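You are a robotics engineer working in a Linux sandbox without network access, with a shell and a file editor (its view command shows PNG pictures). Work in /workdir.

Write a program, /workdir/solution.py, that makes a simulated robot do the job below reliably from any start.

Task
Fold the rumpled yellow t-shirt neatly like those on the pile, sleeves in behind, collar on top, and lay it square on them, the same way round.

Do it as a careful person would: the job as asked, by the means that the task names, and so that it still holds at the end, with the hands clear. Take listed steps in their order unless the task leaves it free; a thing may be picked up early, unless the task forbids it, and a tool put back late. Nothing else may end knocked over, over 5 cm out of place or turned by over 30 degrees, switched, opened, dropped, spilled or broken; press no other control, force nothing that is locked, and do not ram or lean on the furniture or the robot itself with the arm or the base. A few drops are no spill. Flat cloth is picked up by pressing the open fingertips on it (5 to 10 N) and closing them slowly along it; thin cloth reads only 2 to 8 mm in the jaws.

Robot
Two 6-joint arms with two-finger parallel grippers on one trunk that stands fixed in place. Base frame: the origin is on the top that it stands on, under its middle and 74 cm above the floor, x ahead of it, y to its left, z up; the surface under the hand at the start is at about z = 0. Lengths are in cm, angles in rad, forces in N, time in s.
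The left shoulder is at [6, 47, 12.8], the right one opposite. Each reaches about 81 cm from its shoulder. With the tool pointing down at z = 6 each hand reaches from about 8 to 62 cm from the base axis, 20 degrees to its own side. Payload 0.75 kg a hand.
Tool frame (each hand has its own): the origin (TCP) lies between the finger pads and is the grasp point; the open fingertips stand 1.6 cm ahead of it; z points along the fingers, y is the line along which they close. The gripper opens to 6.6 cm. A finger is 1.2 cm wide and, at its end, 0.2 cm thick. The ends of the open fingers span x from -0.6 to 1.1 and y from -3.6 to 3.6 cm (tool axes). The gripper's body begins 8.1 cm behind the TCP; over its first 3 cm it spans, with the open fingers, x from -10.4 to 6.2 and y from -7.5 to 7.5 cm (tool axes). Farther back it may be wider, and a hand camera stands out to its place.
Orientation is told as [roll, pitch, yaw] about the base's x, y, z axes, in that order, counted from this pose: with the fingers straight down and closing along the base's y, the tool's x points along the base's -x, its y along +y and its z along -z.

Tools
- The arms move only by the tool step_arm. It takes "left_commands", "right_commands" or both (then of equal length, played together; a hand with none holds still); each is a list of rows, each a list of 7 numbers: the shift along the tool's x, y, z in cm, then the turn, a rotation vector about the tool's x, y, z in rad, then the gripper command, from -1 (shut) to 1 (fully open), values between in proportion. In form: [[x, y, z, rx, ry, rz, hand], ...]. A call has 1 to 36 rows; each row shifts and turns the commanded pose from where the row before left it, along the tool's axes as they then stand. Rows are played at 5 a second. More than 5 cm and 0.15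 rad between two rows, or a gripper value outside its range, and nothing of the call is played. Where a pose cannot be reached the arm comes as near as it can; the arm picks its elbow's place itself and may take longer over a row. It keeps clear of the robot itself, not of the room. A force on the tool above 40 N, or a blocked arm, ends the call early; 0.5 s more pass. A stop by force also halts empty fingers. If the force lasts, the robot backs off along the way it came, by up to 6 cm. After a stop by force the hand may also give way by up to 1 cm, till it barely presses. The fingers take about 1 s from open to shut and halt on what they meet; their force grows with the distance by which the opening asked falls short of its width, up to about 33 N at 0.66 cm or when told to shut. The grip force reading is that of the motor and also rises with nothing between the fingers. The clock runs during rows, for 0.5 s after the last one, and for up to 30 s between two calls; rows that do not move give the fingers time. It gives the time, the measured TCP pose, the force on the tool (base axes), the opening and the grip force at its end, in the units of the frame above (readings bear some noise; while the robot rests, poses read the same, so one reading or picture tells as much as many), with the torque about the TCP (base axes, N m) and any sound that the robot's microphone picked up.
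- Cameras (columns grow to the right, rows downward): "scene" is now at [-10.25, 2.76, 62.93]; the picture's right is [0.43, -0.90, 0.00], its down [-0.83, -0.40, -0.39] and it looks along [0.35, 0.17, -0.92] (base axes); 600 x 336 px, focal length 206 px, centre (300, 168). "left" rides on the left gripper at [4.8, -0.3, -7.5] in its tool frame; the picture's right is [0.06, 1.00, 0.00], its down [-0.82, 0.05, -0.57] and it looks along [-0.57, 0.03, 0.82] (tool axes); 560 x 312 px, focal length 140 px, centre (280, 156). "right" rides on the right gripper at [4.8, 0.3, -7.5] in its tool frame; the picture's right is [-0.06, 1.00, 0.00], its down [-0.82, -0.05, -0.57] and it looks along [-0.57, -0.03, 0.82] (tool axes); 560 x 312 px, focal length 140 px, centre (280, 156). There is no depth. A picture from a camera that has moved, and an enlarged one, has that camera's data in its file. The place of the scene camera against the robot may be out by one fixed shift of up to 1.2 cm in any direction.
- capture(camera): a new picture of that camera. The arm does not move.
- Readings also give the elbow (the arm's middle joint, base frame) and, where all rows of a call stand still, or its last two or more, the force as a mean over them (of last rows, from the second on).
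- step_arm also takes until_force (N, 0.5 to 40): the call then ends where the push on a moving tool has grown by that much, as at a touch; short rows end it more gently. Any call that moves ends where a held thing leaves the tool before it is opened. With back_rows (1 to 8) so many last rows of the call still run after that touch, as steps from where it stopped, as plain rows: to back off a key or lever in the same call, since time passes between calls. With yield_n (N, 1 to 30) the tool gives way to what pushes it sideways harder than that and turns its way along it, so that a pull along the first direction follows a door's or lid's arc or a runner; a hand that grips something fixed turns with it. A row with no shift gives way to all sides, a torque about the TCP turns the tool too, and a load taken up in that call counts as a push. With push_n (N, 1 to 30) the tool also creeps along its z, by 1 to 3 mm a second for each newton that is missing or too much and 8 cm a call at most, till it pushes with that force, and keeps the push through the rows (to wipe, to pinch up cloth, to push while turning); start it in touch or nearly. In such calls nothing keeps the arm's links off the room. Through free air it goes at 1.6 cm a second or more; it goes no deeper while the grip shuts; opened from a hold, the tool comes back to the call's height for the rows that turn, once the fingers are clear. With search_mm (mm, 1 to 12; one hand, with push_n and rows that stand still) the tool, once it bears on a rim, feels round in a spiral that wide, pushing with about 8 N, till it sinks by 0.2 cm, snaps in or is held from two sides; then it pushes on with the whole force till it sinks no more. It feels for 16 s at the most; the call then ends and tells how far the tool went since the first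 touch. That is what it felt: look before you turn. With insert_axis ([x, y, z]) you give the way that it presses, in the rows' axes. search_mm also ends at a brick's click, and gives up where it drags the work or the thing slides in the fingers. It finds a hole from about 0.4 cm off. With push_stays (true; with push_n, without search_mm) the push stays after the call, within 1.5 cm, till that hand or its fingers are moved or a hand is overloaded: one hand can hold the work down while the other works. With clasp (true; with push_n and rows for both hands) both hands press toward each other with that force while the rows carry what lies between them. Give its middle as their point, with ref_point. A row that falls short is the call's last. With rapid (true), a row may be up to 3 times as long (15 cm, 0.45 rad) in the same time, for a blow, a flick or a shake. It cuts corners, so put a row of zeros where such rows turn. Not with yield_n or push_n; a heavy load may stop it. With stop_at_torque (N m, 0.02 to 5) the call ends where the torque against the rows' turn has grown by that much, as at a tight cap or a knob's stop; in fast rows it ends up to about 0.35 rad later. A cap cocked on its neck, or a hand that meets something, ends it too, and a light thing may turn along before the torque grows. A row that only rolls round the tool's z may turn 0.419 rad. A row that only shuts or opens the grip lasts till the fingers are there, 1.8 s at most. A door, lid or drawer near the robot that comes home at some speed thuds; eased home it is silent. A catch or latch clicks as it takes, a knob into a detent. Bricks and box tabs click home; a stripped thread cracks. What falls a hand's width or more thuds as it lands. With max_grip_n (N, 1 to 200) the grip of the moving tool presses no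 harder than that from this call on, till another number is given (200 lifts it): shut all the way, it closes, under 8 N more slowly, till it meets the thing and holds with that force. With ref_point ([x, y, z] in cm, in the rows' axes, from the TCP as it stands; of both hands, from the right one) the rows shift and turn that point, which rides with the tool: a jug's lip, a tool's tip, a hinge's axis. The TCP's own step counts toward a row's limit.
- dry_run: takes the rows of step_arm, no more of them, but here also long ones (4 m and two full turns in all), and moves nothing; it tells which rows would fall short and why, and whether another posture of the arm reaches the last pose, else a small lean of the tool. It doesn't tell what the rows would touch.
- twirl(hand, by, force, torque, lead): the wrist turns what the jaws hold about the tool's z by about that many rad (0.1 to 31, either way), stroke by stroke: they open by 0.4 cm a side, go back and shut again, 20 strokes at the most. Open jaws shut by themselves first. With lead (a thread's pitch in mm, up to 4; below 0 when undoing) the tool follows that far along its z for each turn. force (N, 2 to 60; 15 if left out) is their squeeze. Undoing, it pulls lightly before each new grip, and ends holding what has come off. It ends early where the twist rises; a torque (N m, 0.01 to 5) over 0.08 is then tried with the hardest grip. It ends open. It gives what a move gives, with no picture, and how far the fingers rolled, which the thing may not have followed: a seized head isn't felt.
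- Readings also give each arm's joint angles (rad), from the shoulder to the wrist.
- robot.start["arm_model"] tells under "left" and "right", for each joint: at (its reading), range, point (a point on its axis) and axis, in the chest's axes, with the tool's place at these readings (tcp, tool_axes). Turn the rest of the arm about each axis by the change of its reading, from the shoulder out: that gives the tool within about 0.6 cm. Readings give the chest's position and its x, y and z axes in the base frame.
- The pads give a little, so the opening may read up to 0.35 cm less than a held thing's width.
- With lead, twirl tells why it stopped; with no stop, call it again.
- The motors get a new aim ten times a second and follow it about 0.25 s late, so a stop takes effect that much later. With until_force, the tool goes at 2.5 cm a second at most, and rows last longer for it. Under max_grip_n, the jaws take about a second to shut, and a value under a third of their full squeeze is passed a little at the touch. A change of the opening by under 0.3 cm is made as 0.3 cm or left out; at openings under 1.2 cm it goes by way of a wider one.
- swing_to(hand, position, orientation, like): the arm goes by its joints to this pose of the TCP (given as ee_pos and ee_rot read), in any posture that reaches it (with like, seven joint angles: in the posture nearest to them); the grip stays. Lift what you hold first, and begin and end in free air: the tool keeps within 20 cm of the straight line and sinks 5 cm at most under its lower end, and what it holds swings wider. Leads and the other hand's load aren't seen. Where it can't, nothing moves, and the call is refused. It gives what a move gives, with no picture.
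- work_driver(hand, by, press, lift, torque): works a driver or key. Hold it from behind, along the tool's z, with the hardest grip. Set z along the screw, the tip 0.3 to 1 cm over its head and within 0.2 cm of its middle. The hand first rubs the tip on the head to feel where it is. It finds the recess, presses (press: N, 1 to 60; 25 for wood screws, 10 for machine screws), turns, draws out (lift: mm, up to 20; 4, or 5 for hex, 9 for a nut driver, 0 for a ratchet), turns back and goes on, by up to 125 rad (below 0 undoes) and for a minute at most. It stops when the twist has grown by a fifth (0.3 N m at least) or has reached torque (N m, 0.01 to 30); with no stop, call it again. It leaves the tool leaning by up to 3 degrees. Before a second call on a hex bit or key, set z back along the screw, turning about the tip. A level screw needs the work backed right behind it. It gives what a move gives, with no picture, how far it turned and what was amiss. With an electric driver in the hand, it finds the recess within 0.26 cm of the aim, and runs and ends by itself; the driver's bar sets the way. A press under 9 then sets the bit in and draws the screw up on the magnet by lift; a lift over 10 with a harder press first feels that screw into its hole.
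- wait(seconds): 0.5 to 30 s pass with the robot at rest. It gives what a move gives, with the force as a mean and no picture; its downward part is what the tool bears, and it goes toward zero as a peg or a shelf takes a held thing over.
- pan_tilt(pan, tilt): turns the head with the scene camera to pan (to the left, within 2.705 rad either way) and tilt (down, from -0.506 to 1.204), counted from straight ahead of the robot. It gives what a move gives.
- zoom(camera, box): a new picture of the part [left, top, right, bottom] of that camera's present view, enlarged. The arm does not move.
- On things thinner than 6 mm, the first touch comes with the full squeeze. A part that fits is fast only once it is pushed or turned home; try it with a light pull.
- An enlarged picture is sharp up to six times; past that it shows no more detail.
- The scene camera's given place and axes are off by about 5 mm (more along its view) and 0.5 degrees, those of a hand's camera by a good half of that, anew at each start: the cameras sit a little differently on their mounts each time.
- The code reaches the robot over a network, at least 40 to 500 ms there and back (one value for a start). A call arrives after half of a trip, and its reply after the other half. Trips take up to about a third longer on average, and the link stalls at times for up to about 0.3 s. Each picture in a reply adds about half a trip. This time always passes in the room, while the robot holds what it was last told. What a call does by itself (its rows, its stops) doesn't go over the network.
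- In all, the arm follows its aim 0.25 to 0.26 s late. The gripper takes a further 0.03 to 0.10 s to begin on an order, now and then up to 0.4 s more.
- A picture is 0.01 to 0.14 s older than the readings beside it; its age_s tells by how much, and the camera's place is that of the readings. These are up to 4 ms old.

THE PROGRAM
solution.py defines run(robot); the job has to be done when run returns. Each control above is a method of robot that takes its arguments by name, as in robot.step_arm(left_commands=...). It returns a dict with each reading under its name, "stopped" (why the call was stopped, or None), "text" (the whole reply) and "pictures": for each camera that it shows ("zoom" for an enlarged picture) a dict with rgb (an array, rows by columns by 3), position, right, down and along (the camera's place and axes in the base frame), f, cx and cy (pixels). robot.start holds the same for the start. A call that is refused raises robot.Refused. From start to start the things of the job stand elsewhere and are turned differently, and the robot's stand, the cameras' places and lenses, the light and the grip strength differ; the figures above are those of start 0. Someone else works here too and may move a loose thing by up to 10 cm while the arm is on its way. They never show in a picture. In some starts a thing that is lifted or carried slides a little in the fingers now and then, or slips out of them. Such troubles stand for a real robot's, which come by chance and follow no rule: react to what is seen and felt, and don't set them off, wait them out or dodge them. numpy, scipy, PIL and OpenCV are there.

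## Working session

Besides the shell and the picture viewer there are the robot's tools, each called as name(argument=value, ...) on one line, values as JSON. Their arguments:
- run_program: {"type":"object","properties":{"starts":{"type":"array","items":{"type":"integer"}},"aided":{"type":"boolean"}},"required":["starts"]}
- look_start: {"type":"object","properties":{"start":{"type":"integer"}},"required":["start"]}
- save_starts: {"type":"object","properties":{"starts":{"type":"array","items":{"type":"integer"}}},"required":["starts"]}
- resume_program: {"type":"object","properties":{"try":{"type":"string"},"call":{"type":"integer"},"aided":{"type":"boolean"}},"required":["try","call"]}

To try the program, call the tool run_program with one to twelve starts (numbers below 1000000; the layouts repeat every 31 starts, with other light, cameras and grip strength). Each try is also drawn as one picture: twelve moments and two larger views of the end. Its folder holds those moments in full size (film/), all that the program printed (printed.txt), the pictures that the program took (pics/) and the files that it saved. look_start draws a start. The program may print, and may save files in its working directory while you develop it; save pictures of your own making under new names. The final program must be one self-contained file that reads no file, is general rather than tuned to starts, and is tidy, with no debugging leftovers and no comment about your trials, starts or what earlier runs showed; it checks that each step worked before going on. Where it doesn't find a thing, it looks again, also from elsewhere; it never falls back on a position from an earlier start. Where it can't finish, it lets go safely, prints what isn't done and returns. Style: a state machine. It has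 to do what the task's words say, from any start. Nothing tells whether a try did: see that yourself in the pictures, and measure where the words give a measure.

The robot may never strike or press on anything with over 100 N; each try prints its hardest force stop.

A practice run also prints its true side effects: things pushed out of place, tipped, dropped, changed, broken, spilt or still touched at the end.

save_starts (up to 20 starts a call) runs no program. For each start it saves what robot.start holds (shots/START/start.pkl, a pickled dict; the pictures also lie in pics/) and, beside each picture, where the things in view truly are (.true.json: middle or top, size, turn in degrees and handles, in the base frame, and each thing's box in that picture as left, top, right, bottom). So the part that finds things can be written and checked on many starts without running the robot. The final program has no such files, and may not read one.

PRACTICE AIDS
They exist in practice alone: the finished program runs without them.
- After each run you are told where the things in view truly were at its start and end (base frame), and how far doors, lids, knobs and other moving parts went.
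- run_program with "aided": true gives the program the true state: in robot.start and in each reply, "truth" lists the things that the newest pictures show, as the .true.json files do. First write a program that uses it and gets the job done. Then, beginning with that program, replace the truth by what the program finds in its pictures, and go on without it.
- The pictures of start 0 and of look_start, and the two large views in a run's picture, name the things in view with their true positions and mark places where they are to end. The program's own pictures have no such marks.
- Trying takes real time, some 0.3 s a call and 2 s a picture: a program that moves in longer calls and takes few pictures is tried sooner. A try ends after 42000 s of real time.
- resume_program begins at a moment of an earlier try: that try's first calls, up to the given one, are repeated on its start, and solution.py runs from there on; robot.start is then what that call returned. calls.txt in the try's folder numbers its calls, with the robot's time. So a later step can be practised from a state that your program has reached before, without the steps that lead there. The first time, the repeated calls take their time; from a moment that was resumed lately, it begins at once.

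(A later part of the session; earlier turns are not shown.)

```bash
cd /workdir; sed -n 300,396p src/i_job.py; cat src/h_survey.py
```

```text
        radii = np.linalg.norm(silhouette.outline - silhouette.centre, axis=1)
        tips = sorted(tips_of(silhouette), key=lambda tip: -np.roll(radii, 20 - tip[0])[:41].mean())
        corners = [Pinch(silhouette.outline[index] + 2.3 * inwards, heading(inwards) + QUARTER, 0.4, 0.7) for index, inwards, _ in tips]
        corners = [corner for corner in corners if self.eyes.table.top.distance(corner.point[:2]) < -3]
        if not corners:
            corners = [Pinch(silhouette.nearest_edge(self.survey.floor.middle) * 0.8 + silhouette.centre * 0.2, 0.0, 0.4, 0.0)]
        return self._shake_from(corners[max(self.shakes - 1, 0) % min(3, len(corners))], LEFT_CUFF)

    def take_off_pile(self):
        """Spreads a shirt that lies badly on the pile out anew, from its chest."""
        frame, middle, held = self.eyes.pile.frame, self.sight.print_middle, CHEST_SPOTS[self.shakes % 2]
        spot = (self.TOP_PRINT if middle is None else frame.local(middle)) + (0, PRINT_DEPTH - 1) + held
        return self._shake_from(Pinch(frame.world(np.clip(spot, -7, 7)), frame.angle, Pile.HEIGHT + 1.4, 0.7), held)

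    def _shake_from(self, pinch, held):
        """Hangs the shirt from a pinch, presumably on the spot held, takes its lowest corner too and lays it out between the two.

        Corners that lie less than a diagonal apart are the two cuffs; it is then hung from the second one first.
        """
        self.shakes, self.lays, self.refolds = self.shakes + 1, 0, 0
        for count in range(1, self.MOST_TRAILS + 1):
            first, trail = self._draw_trail(pinch, held)
            pinch = self._far_end(trail)
            span = min(np.linalg.norm(self.arms.place(first) - pinch.point) + 4, 51)
            if span > (self.SHORTEST_DIAGONAL if held == LEFT_CUFF else self.SHORTEST_TRAIL) or count == self.MOST_TRAILS:
                break
            held = RIGHT_CUFF
            self.hands.let_go([first])
            self.hands.park()
        second, options = OTHER[first], []
        for diagonal in (Diagonal(held, 1), Diagonal(held, -1)):
            spots = across((diagonal.way * span / 2, 0), first)
            cost, frame = self.survey.diagonal(first, diagonal)
            legs = hang_and_lay({first: self.arms.aim[first][0], second: pinch.point},
                                {side: frame.world(spot) for side, spot in spots.items()}, frame.v, DIAGONAL_SLOPE)
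            options.append((cost, ({first: self.arms.aim[first], second: pinch}, legs, 0.3), frame, diagonal))
        plan, self.laid_in, self.diagonal = self._cheapest(options)
        self.hands.pinch({second: plan.starts[second]}, 3.2)
        self.hands.carry(plan.legs[0], 4.0, rest=3)
        self.hands.carry(plan.legs[1], 3.5)
        self.hands.let_go(SIDES)
        return State.ASSESS

    def _far_end(self, trail):
        """The pinch at the far end of the trailing shirt."""
        self.eyes.capture()
        sight = self.eyes.find_shirt()
        if sight is None:
            raise Setback("the trailing shirt does not show")
        cloth = sight.silhouette.grid.points()[sight.silhouette.mask]
        tip = cloth[trail.local(cloth)[:, 1].argmin()]
        inwards = unit(cloth[np.linalg.norm(cloth - tip, axis=1) < 4].mean(0) - tip)
        return Pinch(tip + 2.0 * inwards, heading(inwards) + QUARTER, strictness=1)

    def _draw_trail(self, pinch, held):
        """Lifts the shirt by a pinch and draws it over the table; tells the hand and where."""
        options = []
        for side in SIDES:
            cost, frame = self.survey.trail(side, held)
            lay = lay_points(frame.origin, frame.v, TRAIL_SLOPE)
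            lift = np.array([pinch.point + 14 * UP, at_height((3 * pinch.point + lay[0]) / 4, 38 + pinch.point[2]), lay[0]])
            plan = {side: pinch}, [{side: lift}, {side: lay[1:]}], 0.1
            options.append((cost + 4 * (SIGN[side] * self.eyes.pile.frame.origin[1] > 0), plan, side, frame))
        plan, side, frame = self._cheapest(options)
        self.hands.pinch(plan.starts, 3.2 if held in CHEST_SPOTS else 4.0)
        self.last_move, self.laid_in = State.SHAKE_OUT, frame
        self.hands.carry(plan.legs[0], 4.5, rest=3)
        self.hands.carry(plan.legs[1], 4.0)
        return side, frame

    def lay_by_shoulders(self):
        """Hangs the shirt from its shoulders and lays it down face up; one that is tucked in is pinched near the neck."""
        collar, silhouette, pinches = self.collar, self.sight.silhouette, []
        for way in (1, -1):
            seam, inwards = np.array([way * 12.5, -2.8]), unit([-way * 0.45, -1])
            outside = silhouette.distance(collar.world(seam))
            edge = seam if outside < -2 else collar.local(silhouette.nearest_edge(collar.world(seam)))
            spot = NECK_SPOT * (way, 1) if outside > 3.3 else edge + 1.8 * inwards
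            pinches.append(Pinch(collar.world(spot), collar.angle - QUARTER + heading(inwards), strictness=2))
        half_span = min(np.linalg.norm(pinches[0].point - pinches[1].point) / 2 + 0.9, SHOULDER_SPOT[0])
        return self._lay_sheet(State.LAY_BY_SHOULDERS, pinches, self.face_up, half_span)

    def lay_by_hem(self):
        """Hangs the shirt from the corners of its hem and lays it down face up."""
        frame, width = self.hem
        face_up = self.sight.area_of(self.sight.print, frame, (0, LENGTH - PRINT_DEPTH), (9, 9)) > 10
        if self.last_move is State.SHAKE_OUT and self.diagonal.shows_hem:
            face_up = self.diagonal.face_up((0, -LENGTH))
        pinches = [Pinch(frame.world((way * (width / 2 - 2.3), 1.7)), frame.angle, strictness=3) for way in (1, -1)]
        return self._lay_sheet(State.LAY_BY_HEM, pinches, face_up, min(width / 2 - 0.8, CORNER_SPOT[0]))

    def _lay_sheet(self, move, pinches, face_up, half_span):
        """Lifts the shirt by two pinches, the first on its right as it lies, and draws it out over the table."""
        spot, way = (SHOULDER_SPOT, 1) if move is State.LAY_BY_SHOULDERS else (CORNER_SPOT, -1)
        options = []
        for hand in SIDES:
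            starts = dict(zip((hand, OTHER[hand]), pinches if face_up else pinches[::-1]))


# ---------------------------------------------------------------- where to work

def reach_cost(side, points, height=0.0):
    """How awkward it is for a hand to work above these points of the table."""
    distance = np.linalg.norm(points - SHOULDER[side][:2], axis=-1)
    stretch = np.hypot(distance, max(height - 13, 0)) - 0.5 * min(height, 14)
    return (0.01 * excess(stretch - 56) + 0.5 * excess(stretch - 69) + 0.2 * excess(22 - distance)
            + 0.5 * excess(12 - post_gap(side, points, height)))


def pair_cost(points, height=0.0):
    """How awkward it is for both hands to work above their points at once."""
    cost = 30 * excess(-0.1 - unit(points["left"] - points["right"])[..., 1])
    for side in SIDES:
        arm, other = (points[each] - SHOULDER[side][:2] for each in (side, OTHER[side]))
        share = np.clip((other * arm).sum(-1) / ((arm * arm).sum(-1) + 1e-6), 0, 1)
        cost += reach_cost(side, points[side], height)
        cost += 0.1 * excess(13 - np.linalg.norm(other - share[..., None] * arm, axis=-1))
    return cost


def snug_cost(points):
    """How awkward it is for hands that work close together to lean away from each other."""
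    return sum(20 * excess(0.2 - (unit(points[side] - points[OTHER[side]])
                                  * unit(SHOULDER[side][:2] - points[side])).sum(-1)) for side in SIDES)


def both_ways(first, second):
    """The two ways to share two things out between the hands."""
    return [{"left": first, "right": second}, {"left": second, "right": first}]


class Floor:
    """How ill each point of the table suits cloth that only lies there, and cloth that has to be seen and pinched."""

    def __init__(self, eyes):
        points = TABLE_GRID.points()
        self.edge = edge = eyes.table.top.field
        self.things = things = np.minimum(eyes.table.things.field, eyes.pile.distance(points))
        hidden = eyes.behind_pile(eyes.PILE_MARGIN).field
        self.blocked = excess(1.5 - things) + 0.03 * excess(5 - things)
        self.loose = 0.15 * np.minimum(self.blocked, 16) + 0.08 * np.clip(edge + 2, 0, 12) + 0.1 * np.clip(2 - hidden, 0, 4)
        post = np.min([post_distance(at_height(points, height)) for height in (8, 18, 28)], 0)
        self.snags = 0.06 * np.minimum(excess(3 - things), 25) + 0.12 * excess(5 - post)
        self.firm = excess(2.5 - np.minimum(things, hidden)) + excess(edge + 2.5) + 0.05 * excess(edge + 6)
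        self.middles = points[(self.firm < 0.5) & (np.abs(points[..., 1]) < 44) & (points[..., 0] > 0) & (points % 2 == 0).all(-1)]
        room = np.minimum(things, -edge) - 0.3 * np.linalg.norm(points - (25, 0), axis=-1)
        self.middle = points.reshape(-1, 2)[room.argmax()]


class Places:
    """Frames on the table, each with a cost, and the further costs of working in them."""

    def __init__(self, floor, origins, angles, costs):
        self.floor, self.origins, self.angles, self.costs = floor, origins, angles, costs
        self.v = direction(angles)
        self.u = self.v[:, ::-1] * (1, -1)

    @classmethod
    def free_for(cls, floor, body, sleeves):
        """The frames in which a shirt lies fairly free, given the points of its body and of its sleeves, which may ride up on things."""
        origins, angles, costs = [], [], []
        for angle in np.radians(np.arange(-180, 180, 7.5)):
            turned = Frame((0, 0), angle).world(np.vstack([body, sleeves]))
            origins.append(floor.middles - turned.mean(0))
            angles.append(np.full(len(floor.middles), angle))
            points = origins[-1][:, None] + turned
            costs.append(TABLE_GRID.pick(floor.loose, points).sum(1) + TABLE_GRID.pick(floor.blocked, points[:, :len(body)]).max(1)
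                         + 0.01 * np.linalg.norm(floor.middles - (20, 0), axis=1))
        costs = np.concatenate(costs)
        kept = costs < costs.min() + 30
        return cls(floor, np.vstack(origins)[kept], np.concatenate(angles)[kept], costs[kept])

    def world(self, local):
        return self.origins + local[0] * self.u + local[1] * self.v

    def pair(self, spots, shift=(0, 0), height=0.0):
        """The cost in each frame of having the hands above these spots."""
        return pair_cost({side: self.world(np.add(spot, shift)) for side, spot in spots.items()}, height)

    def firm(self, *spots):
        """The cost in each frame of needing these spots on the table and in plain view."""
        return sum(TABLE_GRID.pick(self.floor.firm, self.world(spot)) for spot in spots)

    def snags(self, *spots):
        """The cost in each frame of having cloth swing past these spots."""
        return sum(TABLE_GRID.pick(self.floor.snags, self.world(spot)) for spot in spots)

    def lay(self, spots, way, profile):
        """The cost in each frame of laying cloth down along a way, with the hands ending on these spots."""
        back, between = -profile[0, 0] * np.array(way), spots["left"] - spots["right"]
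        curtain = spots["right"] + np.outer(np.linspace(-0.08, 1.08, 8), between)
        snags = self.snags(*(spot + share * back for spot in curtain for share in (0.6, 0.8, 1)))
        return self.pair(spots) + self.pair(spots, back, profile[0, 1]) + snags

    def scoop(self, creases):
        """The cost in each frame of having the hands scoop up the creases at these spots, leaning in from either side."""
        cost = self.pair(creases) + snug_cost({side: self.world(spot) for side, spot in creases.items()})
        for side, spot in creases.items():
            span = np.linalg.norm(at_height(self.world(spot + (7 * np.sign(spot[0]), 0)), 19) - SHOULDER[side], axis=-1)
            cost += self.room_to_scoop(spot) + 0.05 * excess(span - 53) + excess(span - 57.5)
        return cost

    def room_to_scoop(self, spot):
        """The cost in each frame of scooping up the crease at this spot: the hand needs room, its outer finger the table."""
        beside = np.array([self.world(spot + (np.sign(spot[0]) * u, v)) for u in (1, 4.5, 8) for v in (-2, 2)])
        overhang = TABLE_GRID.pick(self.floor.edge, self.world(spot + (2 * np.sign(spot[0]), 0)))
        return excess(0.8 - TABLE_GRID.pick(self.floor.things, beside).min(0)) + 5 * excess(overhang + 1.5) + self.firm(spot)

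    def best(self, costs):
        total = self.costs + costs
        return float(total.min()), Frame(self.origins[total.argmin()], self.angles[total.argmin()])


# The shirt's parts and pinches in its own frame, and the ways of the hands as (way still to go, height).
BODY = lattice(np.linspace(-HALF_WIDTH, HALF_WIDTH, 9), np.linspace(-LENGTH, -2, 11))
SLEEVES = np.array([(way * u, v) for way in (1, -1) for u, v in ((19, -7), (24, -10), (18, -12), (21.5, -14), (19, -18))])
LEFT_CUFF, RIGHT_CUFF, CHEST_SPOTS = (-24.5, -10.2), (24.5, -10.2), ((-6.5, -4.2), (6.5, -4.2))
NECK_SPOT, SHOULDER_SPOT, CORNER_SPOT = np.array([6.6, -2.8]), (12.3, -4.0), (13.4, HEM_PINCH)
SHEET_SLOPE = slope_down(40, 6)
DIAGONAL_SLOPE = slope_down(30, 6, 1.5)
TRAIL_SLOPE = slope_down(51, 4, 6)
HALF_LEVEL, GRIP_FROM_FOLD, HALF_FOLD_TRAVEL = -22.1, 5.4, 23.0
HALF_FOLD_RISE = np.array([(25, 4), (29, 8.5), (35, 12.5)])
HALF_FOLD_SLOPE = np.array([(24, 13), (15, 13), (9.5, 12.5), (5.5, 9), (2.5, 5.3), (0, 1.5)])
PACKET_HANG, PACKET_SLOPE = 17.8, np.array([(-15, 18.5), (-15, 14.5), (-12.3, 10.7), (-9.3, 7.3), (-6, 4.2), (-2.8, 1.8), (0, 0)])
FAN_SLOPE = np.array([(31, 20), (25, 16.5), (19, 12), (13, 7.5), (6.5, 3.3), (0, 0)])
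FAN_PINCHES, FAN_CREASES = (CREASE + 0.35, HEM_CREASE - 0.2), (CREASE + 0.7, HEM_CREASE + 1.0)
RIDGE, BIGHT, FAN_DRAG = 2.0, 2.1, 5.0


def fan_way(pinch, crease):
    """A hand's way, as (offset from the middle line, height), that first drags the far side out and then folds back over it."""
    held = pinch - RIDGE
    height = held + crease - BIGHT
    return np.vstack([FAN_SLOPE + (-crease - FAN_DRAG - 0.23 * (held + crease), height),
                      np.linspace((-crease - 1, height), (held, 1.0), 5)])


class Diagonal(typing.NamedTuple):
    """The shirt as it is laid out between a cuff or a spot of its chest, held on one side (way), and the hem's far corner."""

    held: tuple
    way: int

    @property
    def shows_hem(self):
        return self.held in CHEST_SPOTS

    def _local(self, points):
        corner = np.array([-np.sign(self.held[0]) * HALF_WIDTH, -LENGTH])
        return Frame((self.held + corner) / 2, heading(self.held - corner) + QUARTER).local(points)

    def place(self, points):
        """Where points of the shirt come to lie."""
        local = self._local(points)
        return np.stack([self.way * local[..., 0], -np.abs(local[..., 1])], -1)

    def face_up(self, points):
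        return self.way * self._local(points)[..., 1] < 0


def fold_spots(way, top_hand):
    """The ends of a side's crease, shared out between the hands."""
    return {top_hand: np.array([way * CREASE, TOP_PINCH]), OTHER[top_hand]: np.array([way * HEM_CREASE, HEM_PINCH])}


def across(spot, right_hand):
    """A spot on the shirt's right and its mirror image, shared out between the hands."""
    return {right_hand: np.array(spot), OTHER[right_hand]: np.array(spot) * (-1, 1)}


class Survey:
    """The best places on this table for each step, as (cost, frame), with an eye to the steps that follow."""

    def __init__(self, eyes):
        self.pile, self.floor = eyes.pile, Floor(eyes)
        self.edge_of = {side: -int(SIGN[side]) if self.pile.frame.v[0] > 0 else int(SIGN[side]) for side in SIDES}
        self.strips = {key: place for way in (1, -1) for key, place in self._strips(way).items()}

    def _strips(self, way):
        """Where to lay the shirt as its sides are folded, by the side that is pinched and the hand at the collar."""
        places = Places.free_for(self.floor, lattice(way * np.linspace(-11, 12, 7), np.linspace(-LENGTH, -1, 11)),
                                 lattice(way * np.array([-14, 16]), (-5, -15, -25, -38)))
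        costs = places.firm(*lattice((-CREASE, CREASE), (TOP_PINCH, -22, HEM_PINCH)), (0, 0), (0, -LENGTH))
        costs += places.snags(*lattice(way * np.array([-13, 10, 15]), np.linspace(-LENGTH - 1, 0, 8)))
        costs += self._halving(places) + 0.3 * wrapped(places.angles - self.pile.frame.angle) ** 2
        top, hem = map(fan_way, FAN_PINCHES, FAN_CREASES)
        return {(way, side): places.best(costs + sum(
            places.pair({side: (way * top[k, 0], TOP_PINCH), OTHER[side]: (way * hem[k, 0], HEM_PINCH)}, height=(top[k, 1] + hem[k, 1]) / 2)
            for k in (0, len(FAN_SLOPE) - 1, -1))) for side in SIDES}

    def _halving(self, places):
        """The cost in each frame of folding a strip in half and scooping it up."""
        middle = {side: np.array([(CREASE - 2) * self.edge_of[side], HALF_LEVEL]) for side in SIDES}
        costs = places.pair(middle) + places.pair(middle, (0, -HALF_FOLD_TRAVEL))
        costs += places.pair(middle, (0, HALF_FOLD_RISE[-1, 0] - HALF_FOLD_TRAVEL), HALF_FOLD_RISE[-1, 1])
        costs += snug_cost({side: places.world(spot + (0, -8)) for side, spot in middle.items()})
        costs += 0.5 * places.firm(*lattice((-CREASE, 0, CREASE), [HALF_LEVEL - HALF_FOLD_TRAVEL - 1]))
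        costs += sum(0.3 * excess(13 - np.linalg.norm(places.world(spot - (0, HALF_FOLD_TRAVEL)), axis=1)) for spot in middle.values())
        cramped = [places.room_to_scoop(spot) for spot in lattice((-CREASE, CREASE), [HALF_LEVEL + GRIP_FROM_FOLD - HALF_FOLD_TRAVEL])]
        return costs + np.minimum(0.4 * np.maximum(*cramped), 4) + 0.5 * np.minimum(*cramped)

    def shifted(self, frame, shifts):
        return Places(self.floor, frame.world(shifts), np.full(len(shifts), frame.angle), 0.0)

    def packet(self, frame, creases, shifts):
        """How ill the hands could scoop up a folded shirt at these spots of its creases, after each of some shifts."""
        places = self.shifted(frame, shifts)
        return places.scoop(creases) + 0.15 * places.firm(*lattice((-CREASE, 0, CREASE), (0, HALF_LEVEL)))

    def _flat(self):
        """The places for the whole shirt, and the cost in each of going on to fold it."""
        places = Places.free_for(self.floor, BODY, SLEEVES)
        later = np.min([cost + places.pair(fold_spots(way, side))
                        + places.firm(*fold_spots(way, side).values(), (way * 14, -LENGTH), (way * 14, -30))
                        for (way, side), (cost, _) in self.strips.items()], 0)
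        return places, later + places.firm((-8, 0), (8, 0))

    @functools.cache
    def sheet(self, spot, right_hand):
        """Where to lay the whole shirt, held by its shoulders or by the corners of its hem."""
        places, later = self._flat
        way = (0, 1 if spot == SHOULDER_SPOT else -1)
        return places.best(later + places.lay(across(spot, right_hand), way, SHEET_SLOPE))

    def suits_hem(self):
        """Whether laying the shirt by its hem is not much more awkward here than by its shoulders."""
        hem, shoulders = (min(self.sheet(spot, hand)[0] for hand in SIDES) for spot in (CORNER_SPOT, SHOULDER_SPOT))
        return hem < shoulders + 15

    @functools.cache
    def diagonal(self, first, diagonal):
        """Where to lay the shirt out along a diagonal whose upper end is in the first hand."""
        spot, level = (CORNER_SPOT, -LENGTH) if diagonal.shows_hem else (SHOULDER_SPOT, -2)
        face_up = diagonal.face_up((0, level))
        places = Places.free_for(self.floor, diagonal.place(BODY[diagonal.face_up(BODY) == face_up]), diagonal.place(SLEEVES))
        later = np.minimum(*(self.sheet(spot, hand)[0] + places.pair(
            {side: diagonal.place(point) for side, point in across(spot, hand).items()}) for hand in SIDES))
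        later += places.firm(*diagonal.place(lattice((-spot[0], 0, spot[0]), [level])))
        if not face_up:
            later += 10 + min(self.sheet(CORNER_SPOT, hand)[0] for hand in SIDES) - min(self.strips.values(), key=cost_of)[0]
        return places.best(later + places.lay(across((diagonal.way * 24, 0), first), (0, 1), DIAGONAL_SLOPE))

    @functools.cache
    def trail(self, side, held):
        """Where one hand draws the shirt out by this spot, so that the other hand reaches its far end."""
        places = Places.free_for(self.floor, lattice((-6, 0, 6), np.arange(-48, -5, 4)), lattice([0], (-4, 0)))
        costs = sum(places.pair({side: (0, 0), OTHER[side]: (0, v)}) + places.firm((0, v)) for v in (-48, -38))
        costs += reach_cost(side, places.world((0, -TRAIL_SLOPE[0, 0])), TRAIL_SLOPE[0, 1])
        costs += min(self.diagonal(side, Diagonal(held, way))[0] for way in (1, -1))
        return places.best(costs + 4 * (1 - np.cos(places.angles - SIGN[side] * math.pi / 4)))
```

```bash
cd /workdir; cat src/f_plan.py src/g_hands.py
```

```text
# ---------------------------------------------------------------- planning

TWIST_STEP = math.radians(10)
TWISTS = TWIST_STEP * np.arange(-14, 15)
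TILTS = np.radians(np.arange(-30, 51, 5))
LEANS = turn([(0, 0, 0)] + [angle * at_height(direction(azimuth), 0.0) for angle in np.radians(np.arange(12, 100, 12))
                            for azimuth in np.radians(np.arange(0, 360, 20))])


def pose_costs(side, point, axes, pile, partner=None):
    """How awkward poses are: out of reach, or near the post, the pile, the table or the other hand."""
    span, stoop, bend, forearm = arm_posture(side, point + 1.0 * UP, axes)
    roll = np.arctan2((forearm * axes[..., 1]).sum(-1), -(forearm * axes[..., 0]).sum(-1))
    cost = 8 * excess(span - WRIST_REACH + 0.3) + 0.1 * excess(span - 55) + 1000 * excess(stoop - STOOP + 0.02)
    cost += 100 * excess(bend - WRIST_BEND + 0.08)
    cost += 50 * excess(LEAST_DROOP + 0.1 - droop_of(forearm, axes)) + 30 * excess(np.abs(roll) - 2.5)
    hull = point + np.swapaxes(axes @ GRIPPER_HULL.T, -1, -2)
    arm = (point - HAND * axes[..., 2])[..., None, :] - forearm[..., None, :] * np.array([[0], [9], [18]])
    cost += 0.2 * excess(16 - np.linalg.norm(arm[..., 0, :2] - SHOULDER[side][:2], axis=-1))
    gap = np.minimum(post_distance(hull).min(-1), post_distance(arm).min(-1) - 3.5)
    cost += 0.5 * excess(5 - gap) + 15 * excess(POST_GAP - gap)
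    cost += 5 * excess(1 - hull[..., 2].min(-1))
    if pile.distance(point) < 25 and point[2] < 25:
        cost += 5 * excess(2 - np.maximum(pile.distance(hull), hull[..., 2] - Pile.HEIGHT).min(-1))
    if partner is not None:
        middle = (point[:2] + partner[:2]) / 2
        cost += 3 * excess(((hull[..., :2] - middle) @ unit(partner[:2] - middle)).max(-1) + 2.0)
    return cost + (1.0 if point[2] < 10 else 0.3) * (1 + axes[..., 2, 2]) + (point[2] < 10) * 2 * axes[..., 2, 1] ** 2


class Pinch:
    """Where the fingers are to pinch, and the heading of the line along which they close."""

    def __init__(self, point, closing, height=0.3, strictness=4.0):
        self.point, self.closing, self.strictness = at_height(point, height), closing, strictness


class Plan:
    """Poses for one hand or two along legs of points, so that the cloth in the fingers is twisted little.

    A hand starts with a Pinch or from the pose in which it holds cloth already. A leg gives each
    hand an array of points.
    """

    def __init__(self, pile, starts, legs, twist_cost=1.0):
        self.pile, self.twist_cost, sides = pile, twist_cost, list(starts)
        first = {side: start.point if isinstance(start, Pinch) else start[0] for side, start in starts.items()}
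        lines = {side: np.vstack([first[side]] + [leg[side] for leg in legs]) for side in sides}
        ends = np.cumsum([0] + [len(leg[sides[0]]) for leg in legs])
        self.cost, poses = 0.0, {}
        for side in sides:
            cost, axes = self._axes_along(side, starts[side], lines[side], lines.get(OTHER[side]))
            self.cost += cost
            poses[side] = list(zip(lines[side], axes))
        self.starts = {side: poses[side][0] for side in sides}
        self.legs = [{side: poses[side][a + 1:b + 1] for side in sides} for a, b in zip(ends, ends[1:])]

    def _axes_along(self, side, start, points, partners):
        """Chooses first the yaw at each point and then the lean, each time for the whole way at once."""
        pinching = isinstance(start, Pinch)
        if partners is None:
            partners, turns = [None] * len(points), np.zeros(len(points))
        else:
            turns = np.unwrap([heading(between) for between in partners - points])
        natural = (start.closing - QUARTER if pinching else yaw_of(start[1])) + turns - turns[0]
        bearings = np.unwrap([bearing(side, point) for point in points])
        yaws = list((bearings + wrapped(natural - bearings, TWIST_STEP))[:, None] + TWISTS)
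        options = [LEANS @ tool_axes(yaw[:, None], 0.0) for yaw in yaws]
        if pinching:
            options[0] = tool_axes(yaws[0][:, None], TILTS)
            first = start.strictness * wrapped(yaws[0] - natural[0], math.pi) ** 2 + 0.15 * TWISTS ** 2
        else:
            yaws[0] = bearings[:1] + wrapped(natural[0] - bearings[0])
            options[0], first = start[1][None, None], 0.0
        costs = [pose_costs(side, *stop) for stop in zip(points, options, itertools.repeat(self.pile), partners)]
        twists = [after - before[:, None] for before, after in zip(yaws, yaws[1:])]
        total, chosen = cheapest_chain(
            [first + costs[0].min(1)] + [0.35 * (cost.min(1) + 0.05 * TWISTS ** 2) for cost in costs[1:]],
            [3 * self.twist_cost * (twist - shared) ** 2 + 50 * excess(np.abs(twist) - 1)
             for twist, shared in zip(twists, np.diff(turns))])
        options = [option[index] for option, index in zip(options, chosen)]
        _, leans = cheapest_chain([cost[index] * (1 if k else 4) for k, (cost, index) in enumerate(zip(costs, chosen))],
                                  [6 * (1 - before[..., 2] @ after[..., 2].T) for before, after in zip(options, options[1:])])
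        return total, [option[index] for option, index in zip(options, leans)]


class EdgePlan(Plan):
    """Poses for hands that hold folded cloth by its creases, each with one finger under it.

    A tool scoops rolled over its crease, swivelled or leaning along it if its arm needs that. Then it
    rolls on about the crease and pitches by up to droop as the cloth comes to hang, but it keeps the
    crease from toeing in, which would buckle the fold. edge_of tells for each hand whether it holds
    the shirt's right crease (1) or its left one (-1); seats tells how hands sit that hold it already.
    """

    SEATS = [(15 * swivel ** 2 + 40 * lean ** 2,
              turn(way * swivel * UP) @ turn((0, -math.radians(32), 0)) @ turn((way * lean, 0, 0)) @ tool_axes(yaw, 0.0))
             for swivel, lean in np.radians([(0, 0), (12, 0), (24, 0), (0, 15), (12, 15), (0, 28), (12, 28)])
             for way in ((1, -1) if swivel or lean else (1,)) for yaw in (QUARTER, -QUARTER)]
    ROLL, PITCH, TOE = np.radians(np.mgrid[0:55:9, -75:16:15, -12:19:6].reshape(3, -1))

    def __init__(self, pile, starts, legs, edge_of, droop=0.0, seats=None):
        self.edge_of, self.droop, self.seats = edge_of, droop, dict(seats or {})
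        super().__init__(pile, starts, legs)

    def _axes_along(self, side, start, points, partners):
        edge = self.edge_of[side]
        bends = (turn(np.outer(self.PITCH, (-edge, 0, 0))) @ turn(np.outer(self.TOE, -edge * UP))
                 @ turn(np.outer(self.ROLL, (0, -1, 0))))
        hanging = np.clip((points[:, 2] - points[-1, 2]) / 6, 0, 1)
        strains = [(10 + 20 * (share == 0)) * (self.PITCH + self.droop * share) ** 2 + 3 * (self.ROLL - 0.25) ** 2
                   + (3 - 2 * share) * (15 * (self.TOE + 0.08) ** 2 + 100 * excess(self.TOE)) for share in hanging]
        if partners is None:
            partners, headings = [None] * len(points), [start.closing] * len(points)
            strains = [100 * (self.PITCH ** 2 + self.TOE ** 2 + self.ROLL ** 2)] * len(points)
        else:
            headings = [heading(between) for between in partners - points]
        best = math.inf, None, None
        for cost, seat in [self.seats[side]] if side in self.seats else self.SEATS:
            first = (turn(headings[0] * UP) @ seat if isinstance(start, Pinch) else start[1])[None]
            costs = [cost + pose_costs(side, points[0], first, self.pile, partners[0])]
            if costs[0] > best[0]:
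                continue
            options = [first] + [turn(angle * UP) @ bends @ seat for angle in headings[1:]]
            costs += [0.35 * (pose_costs(side, point, option, self.pile, partner) + strain)
                      for point, option, partner, strain in list(zip(points, options, partners, strains))[1:]]
            if sum(each.min() for each in costs) > best[0]:
                continue
            steps = [3 - before.reshape(-1, 9) @ after.reshape(-1, 9).T for before, after in zip(options, options[1:])]
            total, chosen = cheapest_chain(costs, [3 * step + 20 * excess(step - 1) for step in steps])
            best = min(best, (total, [option[index] for option, index in zip(options, chosen)], (cost, seat)), key=cost_of)
        total, axes, self.seats[side] = best
        return total, axes


def cost_of(option):
    return option[0]


def cheapest_chain(costs, step_costs):
    """One choice from each list of costs, so that they and the steps between them cost least: (cost, choices)."""
    total, came_from = costs[0], []
    for cost, step in zip(costs[1:], step_costs):
        ways = total[:, None] + step
        came_from.append(ways.argmin(0))
        total = ways.min(0) + cost
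    chosen = [total.argmin()]
    for links in reversed(came_from):
        chosen.insert(0, links[chosen[0]])
    return float(total.min()), chosen


def slope_down(length, drag, end_height=1.2):
    """The profile, as (way still to go, height), on which hanging cloth of this length is laid down."""
    share = np.linspace(0, 1, 9)
    return np.stack([(length + drag) * (1 - share), end_height + (length + 2.5 - end_height) * (1 - share ** 1.35)], -1)


def lay_points(spot, way, profile):
    """The points of a hand that follows a profile along a way and ends above spot."""
    return at_height(np.asarray(spot)[:2] - profile[:, :1] * way, profile[:, 1])


def post_gap(side, points, height):
    """How far ahead of the post an arm passes on its way to points at this height; negative if it passes behind."""
    shoulder = SHOULDER[side][:2]
    offset = points[..., :2] - shoulder
    post = POST_FOOT[:2] + np.multiply.outer((height + 8) / POST_TOP[2], (POST_TOP - POST_FOOT)[:2]) - shoulder
    share = np.clip((offset * post).sum(-1) / ((offset * offset).sum(-1) + 1e-6), 0, 1)
    nearest = share[..., None] * offset - post
    return np.linalg.norm(nearest, axis=-1) * np.where((share < 1) & (nearest[..., 0] < 0), -1, 1)


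def detour(side, points):
    """The shifts that take points out of the zone above the shoulder and keep the arm off the post."""
    offset = points[..., :2] - SHOULDER[side][:2]
    shift = unit(offset) * np.maximum(20 - np.linalg.norm(offset, axis=-1, keepdims=True), 0)
    shift[..., 0] += 1.2 * np.maximum(15 - post_gap(side, points, points[..., 2]), 0)
    return at_height(shift, 0.0)


def with_detour(ways, weights):
    """The ways of two hands, shifted alike as far as either of them needs it."""
    left, right = (detour(side, ways[side]) for side in SIDES)
    shift = np.where(np.abs(left) > np.abs(right), left, right) * np.reshape(weights, (-1, 1))
    return {side: way + shift for side, way in ways.items()}


def lift_points(starts, ends, count=6):
    """Ways on which two hands rise early, turn about each other and keep the cloth between them spread."""
    share = np.linspace(0, 1, count + 1)[1:]
    first, last = (pair["left"] - pair["right"] for pair in (starts, ends))
    angles = heading(first) + share ** 1.5 * wrapped(heading(last) - heading(first))
    spans = np.interp(share, (0, 1), (np.linalg.norm(first[:2]), np.linalg.norm(last[:2])))
    start, end = sum(starts.values()) / 2, sum(ends.values()) / 2
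    middles = start + (end - start) * np.stack([share ** 1.5, share ** 1.5, 1 - (1 - share) ** 2], -1)
    ways = {side: middles + at_height(SIGN[side] * spans[:, None] / 2 * direction(angles), 0.0) for side in SIDES}
    ways = {side: way + np.outer(SIGN[side] * share * last[2] / 2, UP) for side, way in ways.items()}
    return with_detour(ways, np.minimum(3 * (1 - share), 1))


def hang_points(starts, ends):
    """Ways on which two hands lift cloth from their pinches into a hang."""
    raised = {side: at_height(starts[side], max(starts[side][2], 3) + 1) for side in SIDES}
    lift = lift_points(raised, ends)
    return {side: np.vstack([raised[side], lift[side]]) for side in SIDES}


def hang_and_lay(starts, ends, way, profile):
    """Two legs: from the pinches up into a hang, and from there down along a profile to the ends."""
    lay = {side: lay_points(ends[side], way, profile) for side in SIDES}
    return [hang_points(starts, {side: lay[side][0] for side in SIDES}), {side: lay[side][1:] for side in SIDES}]


# ---------------------------------------------------------------- handling cloth

class Hands:
    """Pinches cloth, carries it and lets go of it."""

    TRAVEL_HEIGHT, HOVER_HEIGHT, TRIAL_LIFT = 13.0, 2.6, 2.8
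    PINCH_FORCE, SPREAD_FORCE, DRIFT = 8.6, 4.0, 0.4
    SCOOP_FORCE, SCOOP_BIAS, ROCK = 9.0, 0.01, 0.3
    LAYER, PACKET_LAYERS, RELIEF = 0.078, 8, ((34, 44), (0.25, 0.0))
    REST = {side: outward(side, (33, 47 * SIGN[side], 24), 0.0) for side in SIDES}

    def __init__(self, arms):
        self.arms, self.relief = arms, 0.0

    def _route(self, side, point, axes):
        """A way to a pose above the things on the table, turning the wrist the way that is free."""
        start, start_axes = self.arms.aim[side]
        start = at_height(start, max(start[2], self.TRAVEL_HEIGHT))
        end = at_height(point, max(point[2] + 2, self.TRAVEL_HEIGHT) if point[2] < self.TRAVEL_HEIGHT else point[2])
        middle = (start + end) / 2
        middle[0] = max(middle[0], min(20.0, 34.0 - abs(middle[1])))
        middle += detour(side, middle)
        twists = [wrapped(yaw_of(each) - bearing(side, place)) for place, each in ((start, start_axes), (end, axes))]
        lean = (lean_of(start_axes) + lean_of(axes)) / 2
        halfway = turn(lean) @ tool_axes(bearing(side, middle) + sum(twists) / 2, 0.0)
        return [(start, start_axes), (middle, halfway), (end, axes), (point, axes)]

    def go(self, poses, openings=None):
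        self.arms.move({side: self._route(side, *pose) for side, pose in poses.items()}, openings=openings)

    def park(self):
        """Takes the hands out of the camera's view, keeping most of their twist."""
        poses = {}
        for side in SIDES:
            (point, axes), rest = self.arms.aim[side], self.REST[side][0]
            if np.linalg.norm(point - rest) > 1:
                twist = np.clip(wrapped(yaw_of(axes) - bearing(side, point)), -1.6, 1.6)
                poses[side] = rest, tool_axes(bearing(side, rest) + twist, 0.0)
        if poses:
            self.go(poses)

    def pinch(self, poses, opening, both_layers=()):
        """Pinches cloth up into a ridge and lifts that a little; a hand that gets too little tries again, wider and harder.

        The hands named in both_layers need the shirt's front and its back in the ridge.
        """
        arms = self.arms
        for attempt in range(3):
            hover = {side: (point + self.HOVER_HEIGHT * UP, axes) for side, (point, axes) in poses.items()}
            if attempt:
                self.set_down({side: point[2] for side, (point, _) in poses.items()})
                self.spread_and_let_go(poses, opening)
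                opening = min(opening + 1.0, FULL_OPENING)
                arms.move({side: [pose] for side, pose in hover.items()}, 2.0, dict.fromkeys(poses, opening))
            else:
                self.go(hover, dict.fromkeys(poses, opening))
            self._touch({side: point for side, (point, _) in poses.items()})
            self._press(poses, self.PINCH_FORCE + 1.5 * attempt)
            arms.work_fingers(dict.fromkeys(poses, 0.0), 3 + round(opening / 2))
            arms.flush()
            arms.queue({side: [(at_height(arms.aim[side][0], arms.place(side)[2] + self.TRIAL_LIFT), None)] for side in poses}, 1.5)
            arms.pause(poses, 1)
            arms.flush()
            poses = {side: pose for side, pose in poses.items()
                     if not arms.holds_cloth(side) or side in both_layers and arms.width(side) < 3 * self.LAYER}
            if not poses:
                return
        if not all(map(arms.holds_cloth, poses)):
            raise Setback("the fingers did not catch the cloth")

    @staticmethod
    def _fingers(axes):
        """For a tool that is rolled over a crease: the way from its lower finger to the upper one, and into the cloth."""
        upwards = np.sign(axes[2, 1]) * axes[:, 1]
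        return upwards, unit(at_height(upwards + axes[:, 2], 0.0))

    def scoop(self, side, point, axes):
        """Pins folded cloth at a point with the inner finger, while the outer one sweeps its edge up against it.

        The hand first rocks from one finger to the other to feel at which roll both bear. It rolls on
        as they close, so that the outer one stays on the table, and ends with the given axes. Near the
        shoulder, and after a jam, that finger is relieved, for there friction draws it into the table.
        Tells whether the hand holds all the layers.
        """
        arms = self.arms
        upwards = self._fingers(axes)[0]
        away, last_roll = unit(np.cross(UP, upwards)), math.asin(upwards[2])

        def posed(gap, roll):
            rolled = turn((last_roll - min(roll, last_roll)) * away) @ axes
            return point - gap / 2 * self._fingers(rolled)[0], rolled

        start, rolled = posed(FULL_OPENING, self.ROCK)
        self.go({side: (start + (self.HOVER_HEIGHT + 2.5) * UP, rolled)}, {side: FULL_OPENING})
        arms.move({side: [(start + (self.HOVER_HEIGHT + 1) * UP, None)]})
        self._touch({side: start + (1.7 + 0.85 * abs(axes[2, 0])) * UP})
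        heights, aims = [], []
        for roll in (self.ROCK, 0.0):
            arms.queue({side: [(arms.aim[side][0], posed(FULL_OPENING, roll)[1])]})
            self._press([side], self.SCOOP_FORCE)
            arms.flush()
            heights.append(arms.place(side)[2])
            aims.append(arms.aim[side][0])
        level = np.clip(self.ROCK / 2 + (heights[1] - heights[0]) / FULL_OPENING + self.SCOOP_BIAS, 0.05, self.ROCK)
        offset = aims[0] - (self.ROCK - level) * FULL_OPENING / 2 * UP - posed(FULL_OPENING, level)[0]
        thickness = 0.3 + 1.1 * self.PACKET_LAYERS * self.LAYER
        relief = self.relief + np.interp(np.linalg.norm((point - SHOULDER[side])[:2]), *self.RELIEF)
        for gap in np.linspace(FULL_OPENING, 1.0, 9):
            place, rolled = posed(gap, level + math.asin((thickness - relief) / gap) - math.asin(thickness / FULL_OPENING))
            arms.queue({side: [(place + offset, rolled)]}, openings={side: gap})
        for _ in range(2):
            arms.work_fingers({side: 0.0}, 2)
        try:
            arms.flush()
        except Setback:
            self.relief = min(self.relief + 0.15, 0.45)
            raise
        return arms.holds_cloth(side) and arms.width(side) > (self.PACKET_LAYERS - 1) * self.LAYER

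    def slide_out(self, sides):
        """Opens the upper fingers and draws the lower ones out from under the creases."""
        ways = {side: self._fingers(self.arms.aim[side][1]) for side in sides}
        self.arms.work_fingers(dict.fromkeys(sides, 1.6), 2, {side: 0.5 * upwards for side, (upwards, _) in ways.items()})
        self.arms.pause(sides, 1)
        self.arms.work_fingers(dict.fromkeys(sides, 4.0), 4,
                               {side: 1.4 * upwards - 4.5 * inwards + 1.2 * UP for side, (upwards, inwards) in ways.items()})
        self._lift_off(sides)

    def _touch(self, points):
        """Lowers the hovering fingertips onto the cloth, allowing for their lag and their drift from the shoulder."""
        arms = self.arms
        points = {side: point - at_height(self.DRIFT * direction(bearing(side, point)), 0.0) for side, point in points.items()}
        if max(np.linalg.norm(arms.lag(side)[:2]) for side in points) > 1.0:
            arms.move({side: [(at_height(point - arms.lag(side), arms.aim[side][0][2] - 0.7), None)]
                       for side, point in points.items()})
        arms.move({side: [(point - arms.lag(side) + rise * UP, None) for rise in (0.9, -0.1 - 5 * give(side, point))]
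                   for side, point in points.items()}, 1.5)

    def _press(self, sides, force):
        """Feels its way down till the fingertips bear on something, and queues the rest of the push."""
        arms = self.arms
        for attempt in range(4):
            arms.queue({side: [(arms.aim[side][0] - UP * np.clip(
                (force - arms.push(side)) * give(side, arms.aim[side][0]), -0.3, 1.0), None)] for side in sides})
            if attempt == 3 or all(arms.push(side) > 0.35 * force for side in sides):
                return arms.pause(sides, 1)
            arms.flush()

    def carry(self, leg, speed, rest=0):
        """Takes the held cloth along a leg of a plan, lets it come to rest and makes sure that it is still held."""
        self.arms.queue(leg, speed)
        self.arms.pause(leg, rest)
        self.arms.flush()
        if not all(self.arms.holds_cloth(side) for side in leg):
            raise Setback("the cloth slipped out of the fingers")

    def lay(self, leg, speed, exact=1, most_sinking=2.5):
        """Carries along a leg, making up for the joints' lag on so many of its last points."""
        count = len(leg["left"])
        if count > exact:
            self.carry({side: poses[:-exact] for side, poses in leg.items()}, speed)
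        for first in range(count - exact, count, 2):
            lags = {side: np.clip(self.arms.lag(side), -2.5, (2.5, 2.5, most_sinking)) for side in leg}
            self.carry({side: [(point - lags[side], axes) for point, axes in poses[first:first + 2]]
                        for side, poses in leg.items()}, speed if first + 2 < count else min(speed, 2.0))

    def land(self, leg, speed):
        """Lays cloth down exactly without bearing on what is under it; a tool that lies flat stays higher."""
        leg = {side: [(point + 3 * max(np.linalg.norm(lean_of(axes)) - 0.8, 0) * UP, axes) for point, axes in poses]
               for side, poses in leg.items()}
        self.lay(leg, speed, len(leg["left"]), 0.3)
        errors = {side: np.clip(self.arms.place(side) - poses[-1][0], -1.5, (1.5, 1.5, 0)) for side, poses in leg.items()}
        if max(map(np.linalg.norm, errors.values())) > 0.5:
            self.arms.queue({side: [(self.arms.aim[side][0] - error, None)] for side, error in errors.items()}, 1.0)

    def let_go(self, sides, opening=3.5, sweep=(0.0, 0.0)):
        """Opens and lifts the fingers, which first sweep the pinched ridge flat if asked."""
        self.arms.work_fingers(dict.fromkeys(sides, opening), 2)
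        self.arms.pause(sides, 2)
        self._lift_off(sides, sweep)

    def _lift_off(self, sides, sweep=(0.0, 0.0)):
        arms = self.arms
        swept = {side: arms.aim[side][0] + at_height(sweep, 0.0) for side in sides}
        arms.queue({side: [(point, None), (point + 3 * UP - 2 * arms.aim[side][1][:, 2], None)]
                    for side, point in swept.items()}, 2.0)
        arms.flush()

    def withdraw(self, side):
        """Opens a hand wherever it has got to and takes it to its rest by the joints."""
        arms = self.arms
        arms.work_fingers({side: 3.5}, 2)
        arms.pause([side], 2)
        with contextlib.suppress(Setback):
            arms.move({side: [(at_height(arms.aim[side][0], max(arms.aim[side][0][2], self.TRAVEL_HEIGHT)), None)]})
        arms.resync()
        arms.swing(side, *self.REST[side])

    def set_down(self, heights):
        """Queues the lowering of hands till their fingertips bear lightly on something at these heights."""
        arms = self.arms
        arms.queue({side: [(arms.aim[side][0] - (arms.place(side)[2] - height + self.SPREAD_FORCE * give(
            side, arms.aim[side][0])) * UP, None)] for side, height in heights.items()}, 1.0)

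    def spread_and_let_go(self, sides, opening, shift=(0.0, 0.0)):
        """Opens fingers whose tips bear on the cloth, which draws the pinched ridge out again, and lifts them."""
        self.arms.work_fingers(dict.fromkeys(sides, opening), 3 + round(opening / 2), dict.fromkeys(sides, at_height(shift, 0.0)))
        self.arms.pause(sides, 1)
        self._lift_off(sides)
```

```bash
cd /workdir; cat src/b_motion.py; cat dev/variants.py
```

```text
# ---------------------------------------------------------------- motion

class Arms:
    """Moves both hands through poses, each the fingertips' place and the tool's axes in the base frame.

    Rows are queued, and flush() plays them in short calls.
    """

    ROW_SHIFT, ROW_TURN = 4.5, 0.14
    ROWS_PER_CALL, ROWS_WITH_CLOTH = 16, 9
    LARGEST_LAG, LARGEST_MISTURN, FRICTION, EMPTY = 5.5, 0.6, 3.0, 0.04

    def __init__(self, robot):
        self.robot = robot
        self.reading = robot.start
        self.rows = []
        self.aim = {side: self.pose(side) for side in SIDES}
        self.told = dict(self.aim)
        self.opening = {side: self.width(side) for side in SIDES}

    def pose(self, side):
        axes = Rotation.from_euler("xyz", self.reading[side + "_ee_rot"]).as_matrix() @ TOOL_DOWN
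        return np.array(self.reading[side + "_ee_pos"], float) + axes @ FINGERTIP, axes

    def place(self, side):
        return self.pose(side)[0]

    def lag(self, side):
        """How far the soft joints have left a hand from its aim."""
        return self.place(side) - self.aim[side][0]

    def width(self, side):
        return float(self.reading[side + "_grip_width"])

    def push(self, side):
        """How hard a hand that has just come down presses on what is under it."""
        return self.reading[side + "_ft_force"][2] - self.FRICTION

    def holds_cloth(self, side):
        return self.opening[side] == 0 and self.EMPTY < self.width(side) < 2.5

    def resync(self):
        """Starts afresh from where the hands are measured to be."""
        self.rows = []
        self.reading = self.robot.wait(seconds=0.5)
        self.aim = {side: self.pose(side) for side in SIDES}
        self.told = dict(self.aim)
        self.opening = {side: 0.0 if self.width(side) < 1.2 else self.width(side) for side in SIDES}

    def step(self, poses, openings=None):
        """Queues one row: the hands' aims, their openings and which of them move."""
        poses, openings = {side: within_reach(side, *pose) for side, pose in poses.items()}, openings or {}
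        self.aim, self.opening = {**self.aim, **poses}, {**self.opening, **openings}
        self.rows.append((self.aim, self.opening, {*poses, *openings}))

    def pause(self, sides, rows):
        for _ in range(rows):
            self.step({side: self.aim[side] for side in sides})

    def work_fingers(self, openings, rows, shifts=None):
        """Queues an even change of the openings; a slight roll keeps the rows from waiting for the fingers."""
        starts = {side: (*self.aim[side], self.opening[side]) for side in openings}
        for row in range(1, rows + 1):
            roll, share = turn((0, 0, 0.004 * (row % 2))), row / rows
            self.step({side: (point + share * shifts[side] if shifts else point, axes @ roll)
                       for side, (point, axes, _) in starts.items()},
                      {side: (1 - share) * opening + share * openings[side] for side, (_, _, opening) in starts.items()})

    def flush(self):
        while self.rows:
            most = self.ROWS_WITH_CLOTH if any(self.EMPTY < self.width(side) < 2.5 for side in SIDES) else self.ROWS_PER_CALL
            size = math.ceil(len(self.rows) / math.ceil(len(self.rows) / most))
            self.rows = self.rows[self._play(self.rows[:size]):]

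    def _play(self, rows):
        """Plays rows in one call and tells how many it got through.

        The call ends early at a row that a hand cannot quite reach, or in which cloth gives way between the fingers.
        """
        sides = [side for side in SIDES if any(side in moving for _, _, moving in rows)]
        commands = {side: self._commands(side, rows) for side in sides}
        self.reading = self.robot.step_arm(**{side + "_commands": commands[side][0] for side in sides})
        stop = str(self.reading["stopped"] or "")
        short = dict(re.findall(r"(left|right) hand out of reach\D*(\d+)", self.reading["text"]))
        slip = re.search(r"row (\d+) \((left|right) hand\): the held thing left", stop)
        if slip and self.width(slip[2]) > self.EMPTY:
            short = dict.fromkeys(sides, slip[1])
        elif stop:
            raise Setback("a move was stopped: " + stop)
        played = min([len(rows), *(max(int(row), 1) for row in short.values())])
        for side in sides:
            self.told[side] = self.pose(side) if side in short else commands[side][1][played - 1]
            point, axes = rows[played - 1][0][side]
            if (np.linalg.norm(self.place(side) - point) > self.LARGEST_LAG
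                    or np.linalg.norm(turn_between(self.told[side][1], axes)) > self.LARGEST_MISTURN):
                raise Setback("a hand fell short of its pose")
        return played

    def _commands(self, side, rows):
        """A hand's commands for some rows, each cut to what the robot accepts, and the poses that they lead to."""
        (point, axes), commands, poses = self.told[side], [], []
        for aim, opening, _ in rows:
            twist = shortened(turn_between(axes, aim[side][1]), 0.148)
            swept = (turn(twist) - np.eye(3)) @ FINGERTIP
            shift = shortened(axes.T @ (aim[side][0] - point) - swept, 4.9)
            point, axes = point + axes @ (shift + swept), axes @ turn(twist)
            commands.append([*shift.tolist(), *twist.tolist(), float(min(2 * opening[side] / FULL_OPENING - 1, 1))])
            poses.append((point, axes))
        return commands, poses

    def queue(self, ways, speed=ROW_SHIFT, openings=None):
        """Queues the hands' lists of (point, axes or None) to be gone through together, at speed cm a row."""
        here = {side: self.aim[side] for side in ways}
        fine = []
        for index in range(max(map(len, ways.values()))):
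            goal = {}
            for side, way in ways.items():
                point, axes = way[min(index, len(way) - 1)]
                goal[side] = np.asarray(point, float), here[side][1] if axes is None else axes
            count = 1 + int(8 * self._rows_needed(here, goal, speed))
            fine += [{side: within_reach(side, *pose) for side, pose in poses.items()}
                     for poses in self._between(here, goal, count)]
            here = goal
        for poses, following in zip(fine, fine[1:] + [None]):
            if following is None or self._rows_needed(self.aim, following, speed) > 1:
                count = 1 + int(self._rows_needed(self.aim, poses, self.ROW_SHIFT))
                for row in self._between(self.aim, poses, count):
                    self.step(row, openings)

    def move(self, ways, speed=ROW_SHIFT, openings=None):
        self.queue(ways, speed, openings)
        self.flush()

    @staticmethod
    def _between(starts, ends, count):
        lines = {side: (*starts[side], point - starts[side][0], turn_between(starts[side][1], axes))
                 for side, (point, axes) in ends.items()}
        return [{side: (point + share * shift, axes @ turn(share * twist))
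                 for side, (point, axes, shift, twist) in lines.items()} for share in np.arange(1, count + 1) / count]

    def _rows_needed(self, starts, ends, speed):
        return max(max(np.linalg.norm(point - starts[side][0]) / speed,
                       np.linalg.norm(turn_between(starts[side][1], axes)) / self.ROW_TURN)
                   for side, (point, axes) in ends.items())

    def swing(self, side, point, axes):
        """Goes to a pose by the joints, which frees a stuck arm and makes its aim exact again."""
        angles = Rotation.from_matrix(axes @ TOOL_DOWN).as_euler("xyz")
        self.reading = self.robot.swing_to(hand=side, position=(point - axes @ FINGERTIP).tolist(),
                                           orientation=angles.tolist(), like=[0.0, -0.3, 0.0, 1.7, 0.0, 1.7, 0.0])
        self.told[side] = (point, axes) if np.linalg.norm(self.place(side) - point) < 3 else self.pose(side)
        self.aim = {**self.aim, side: self.told[side]}


BASE = dict(air=0, verbose=1, TIME_LIMIT=285, LAST_RESTART=150, MOST_SETBACKS=4)
VAR = {}
```

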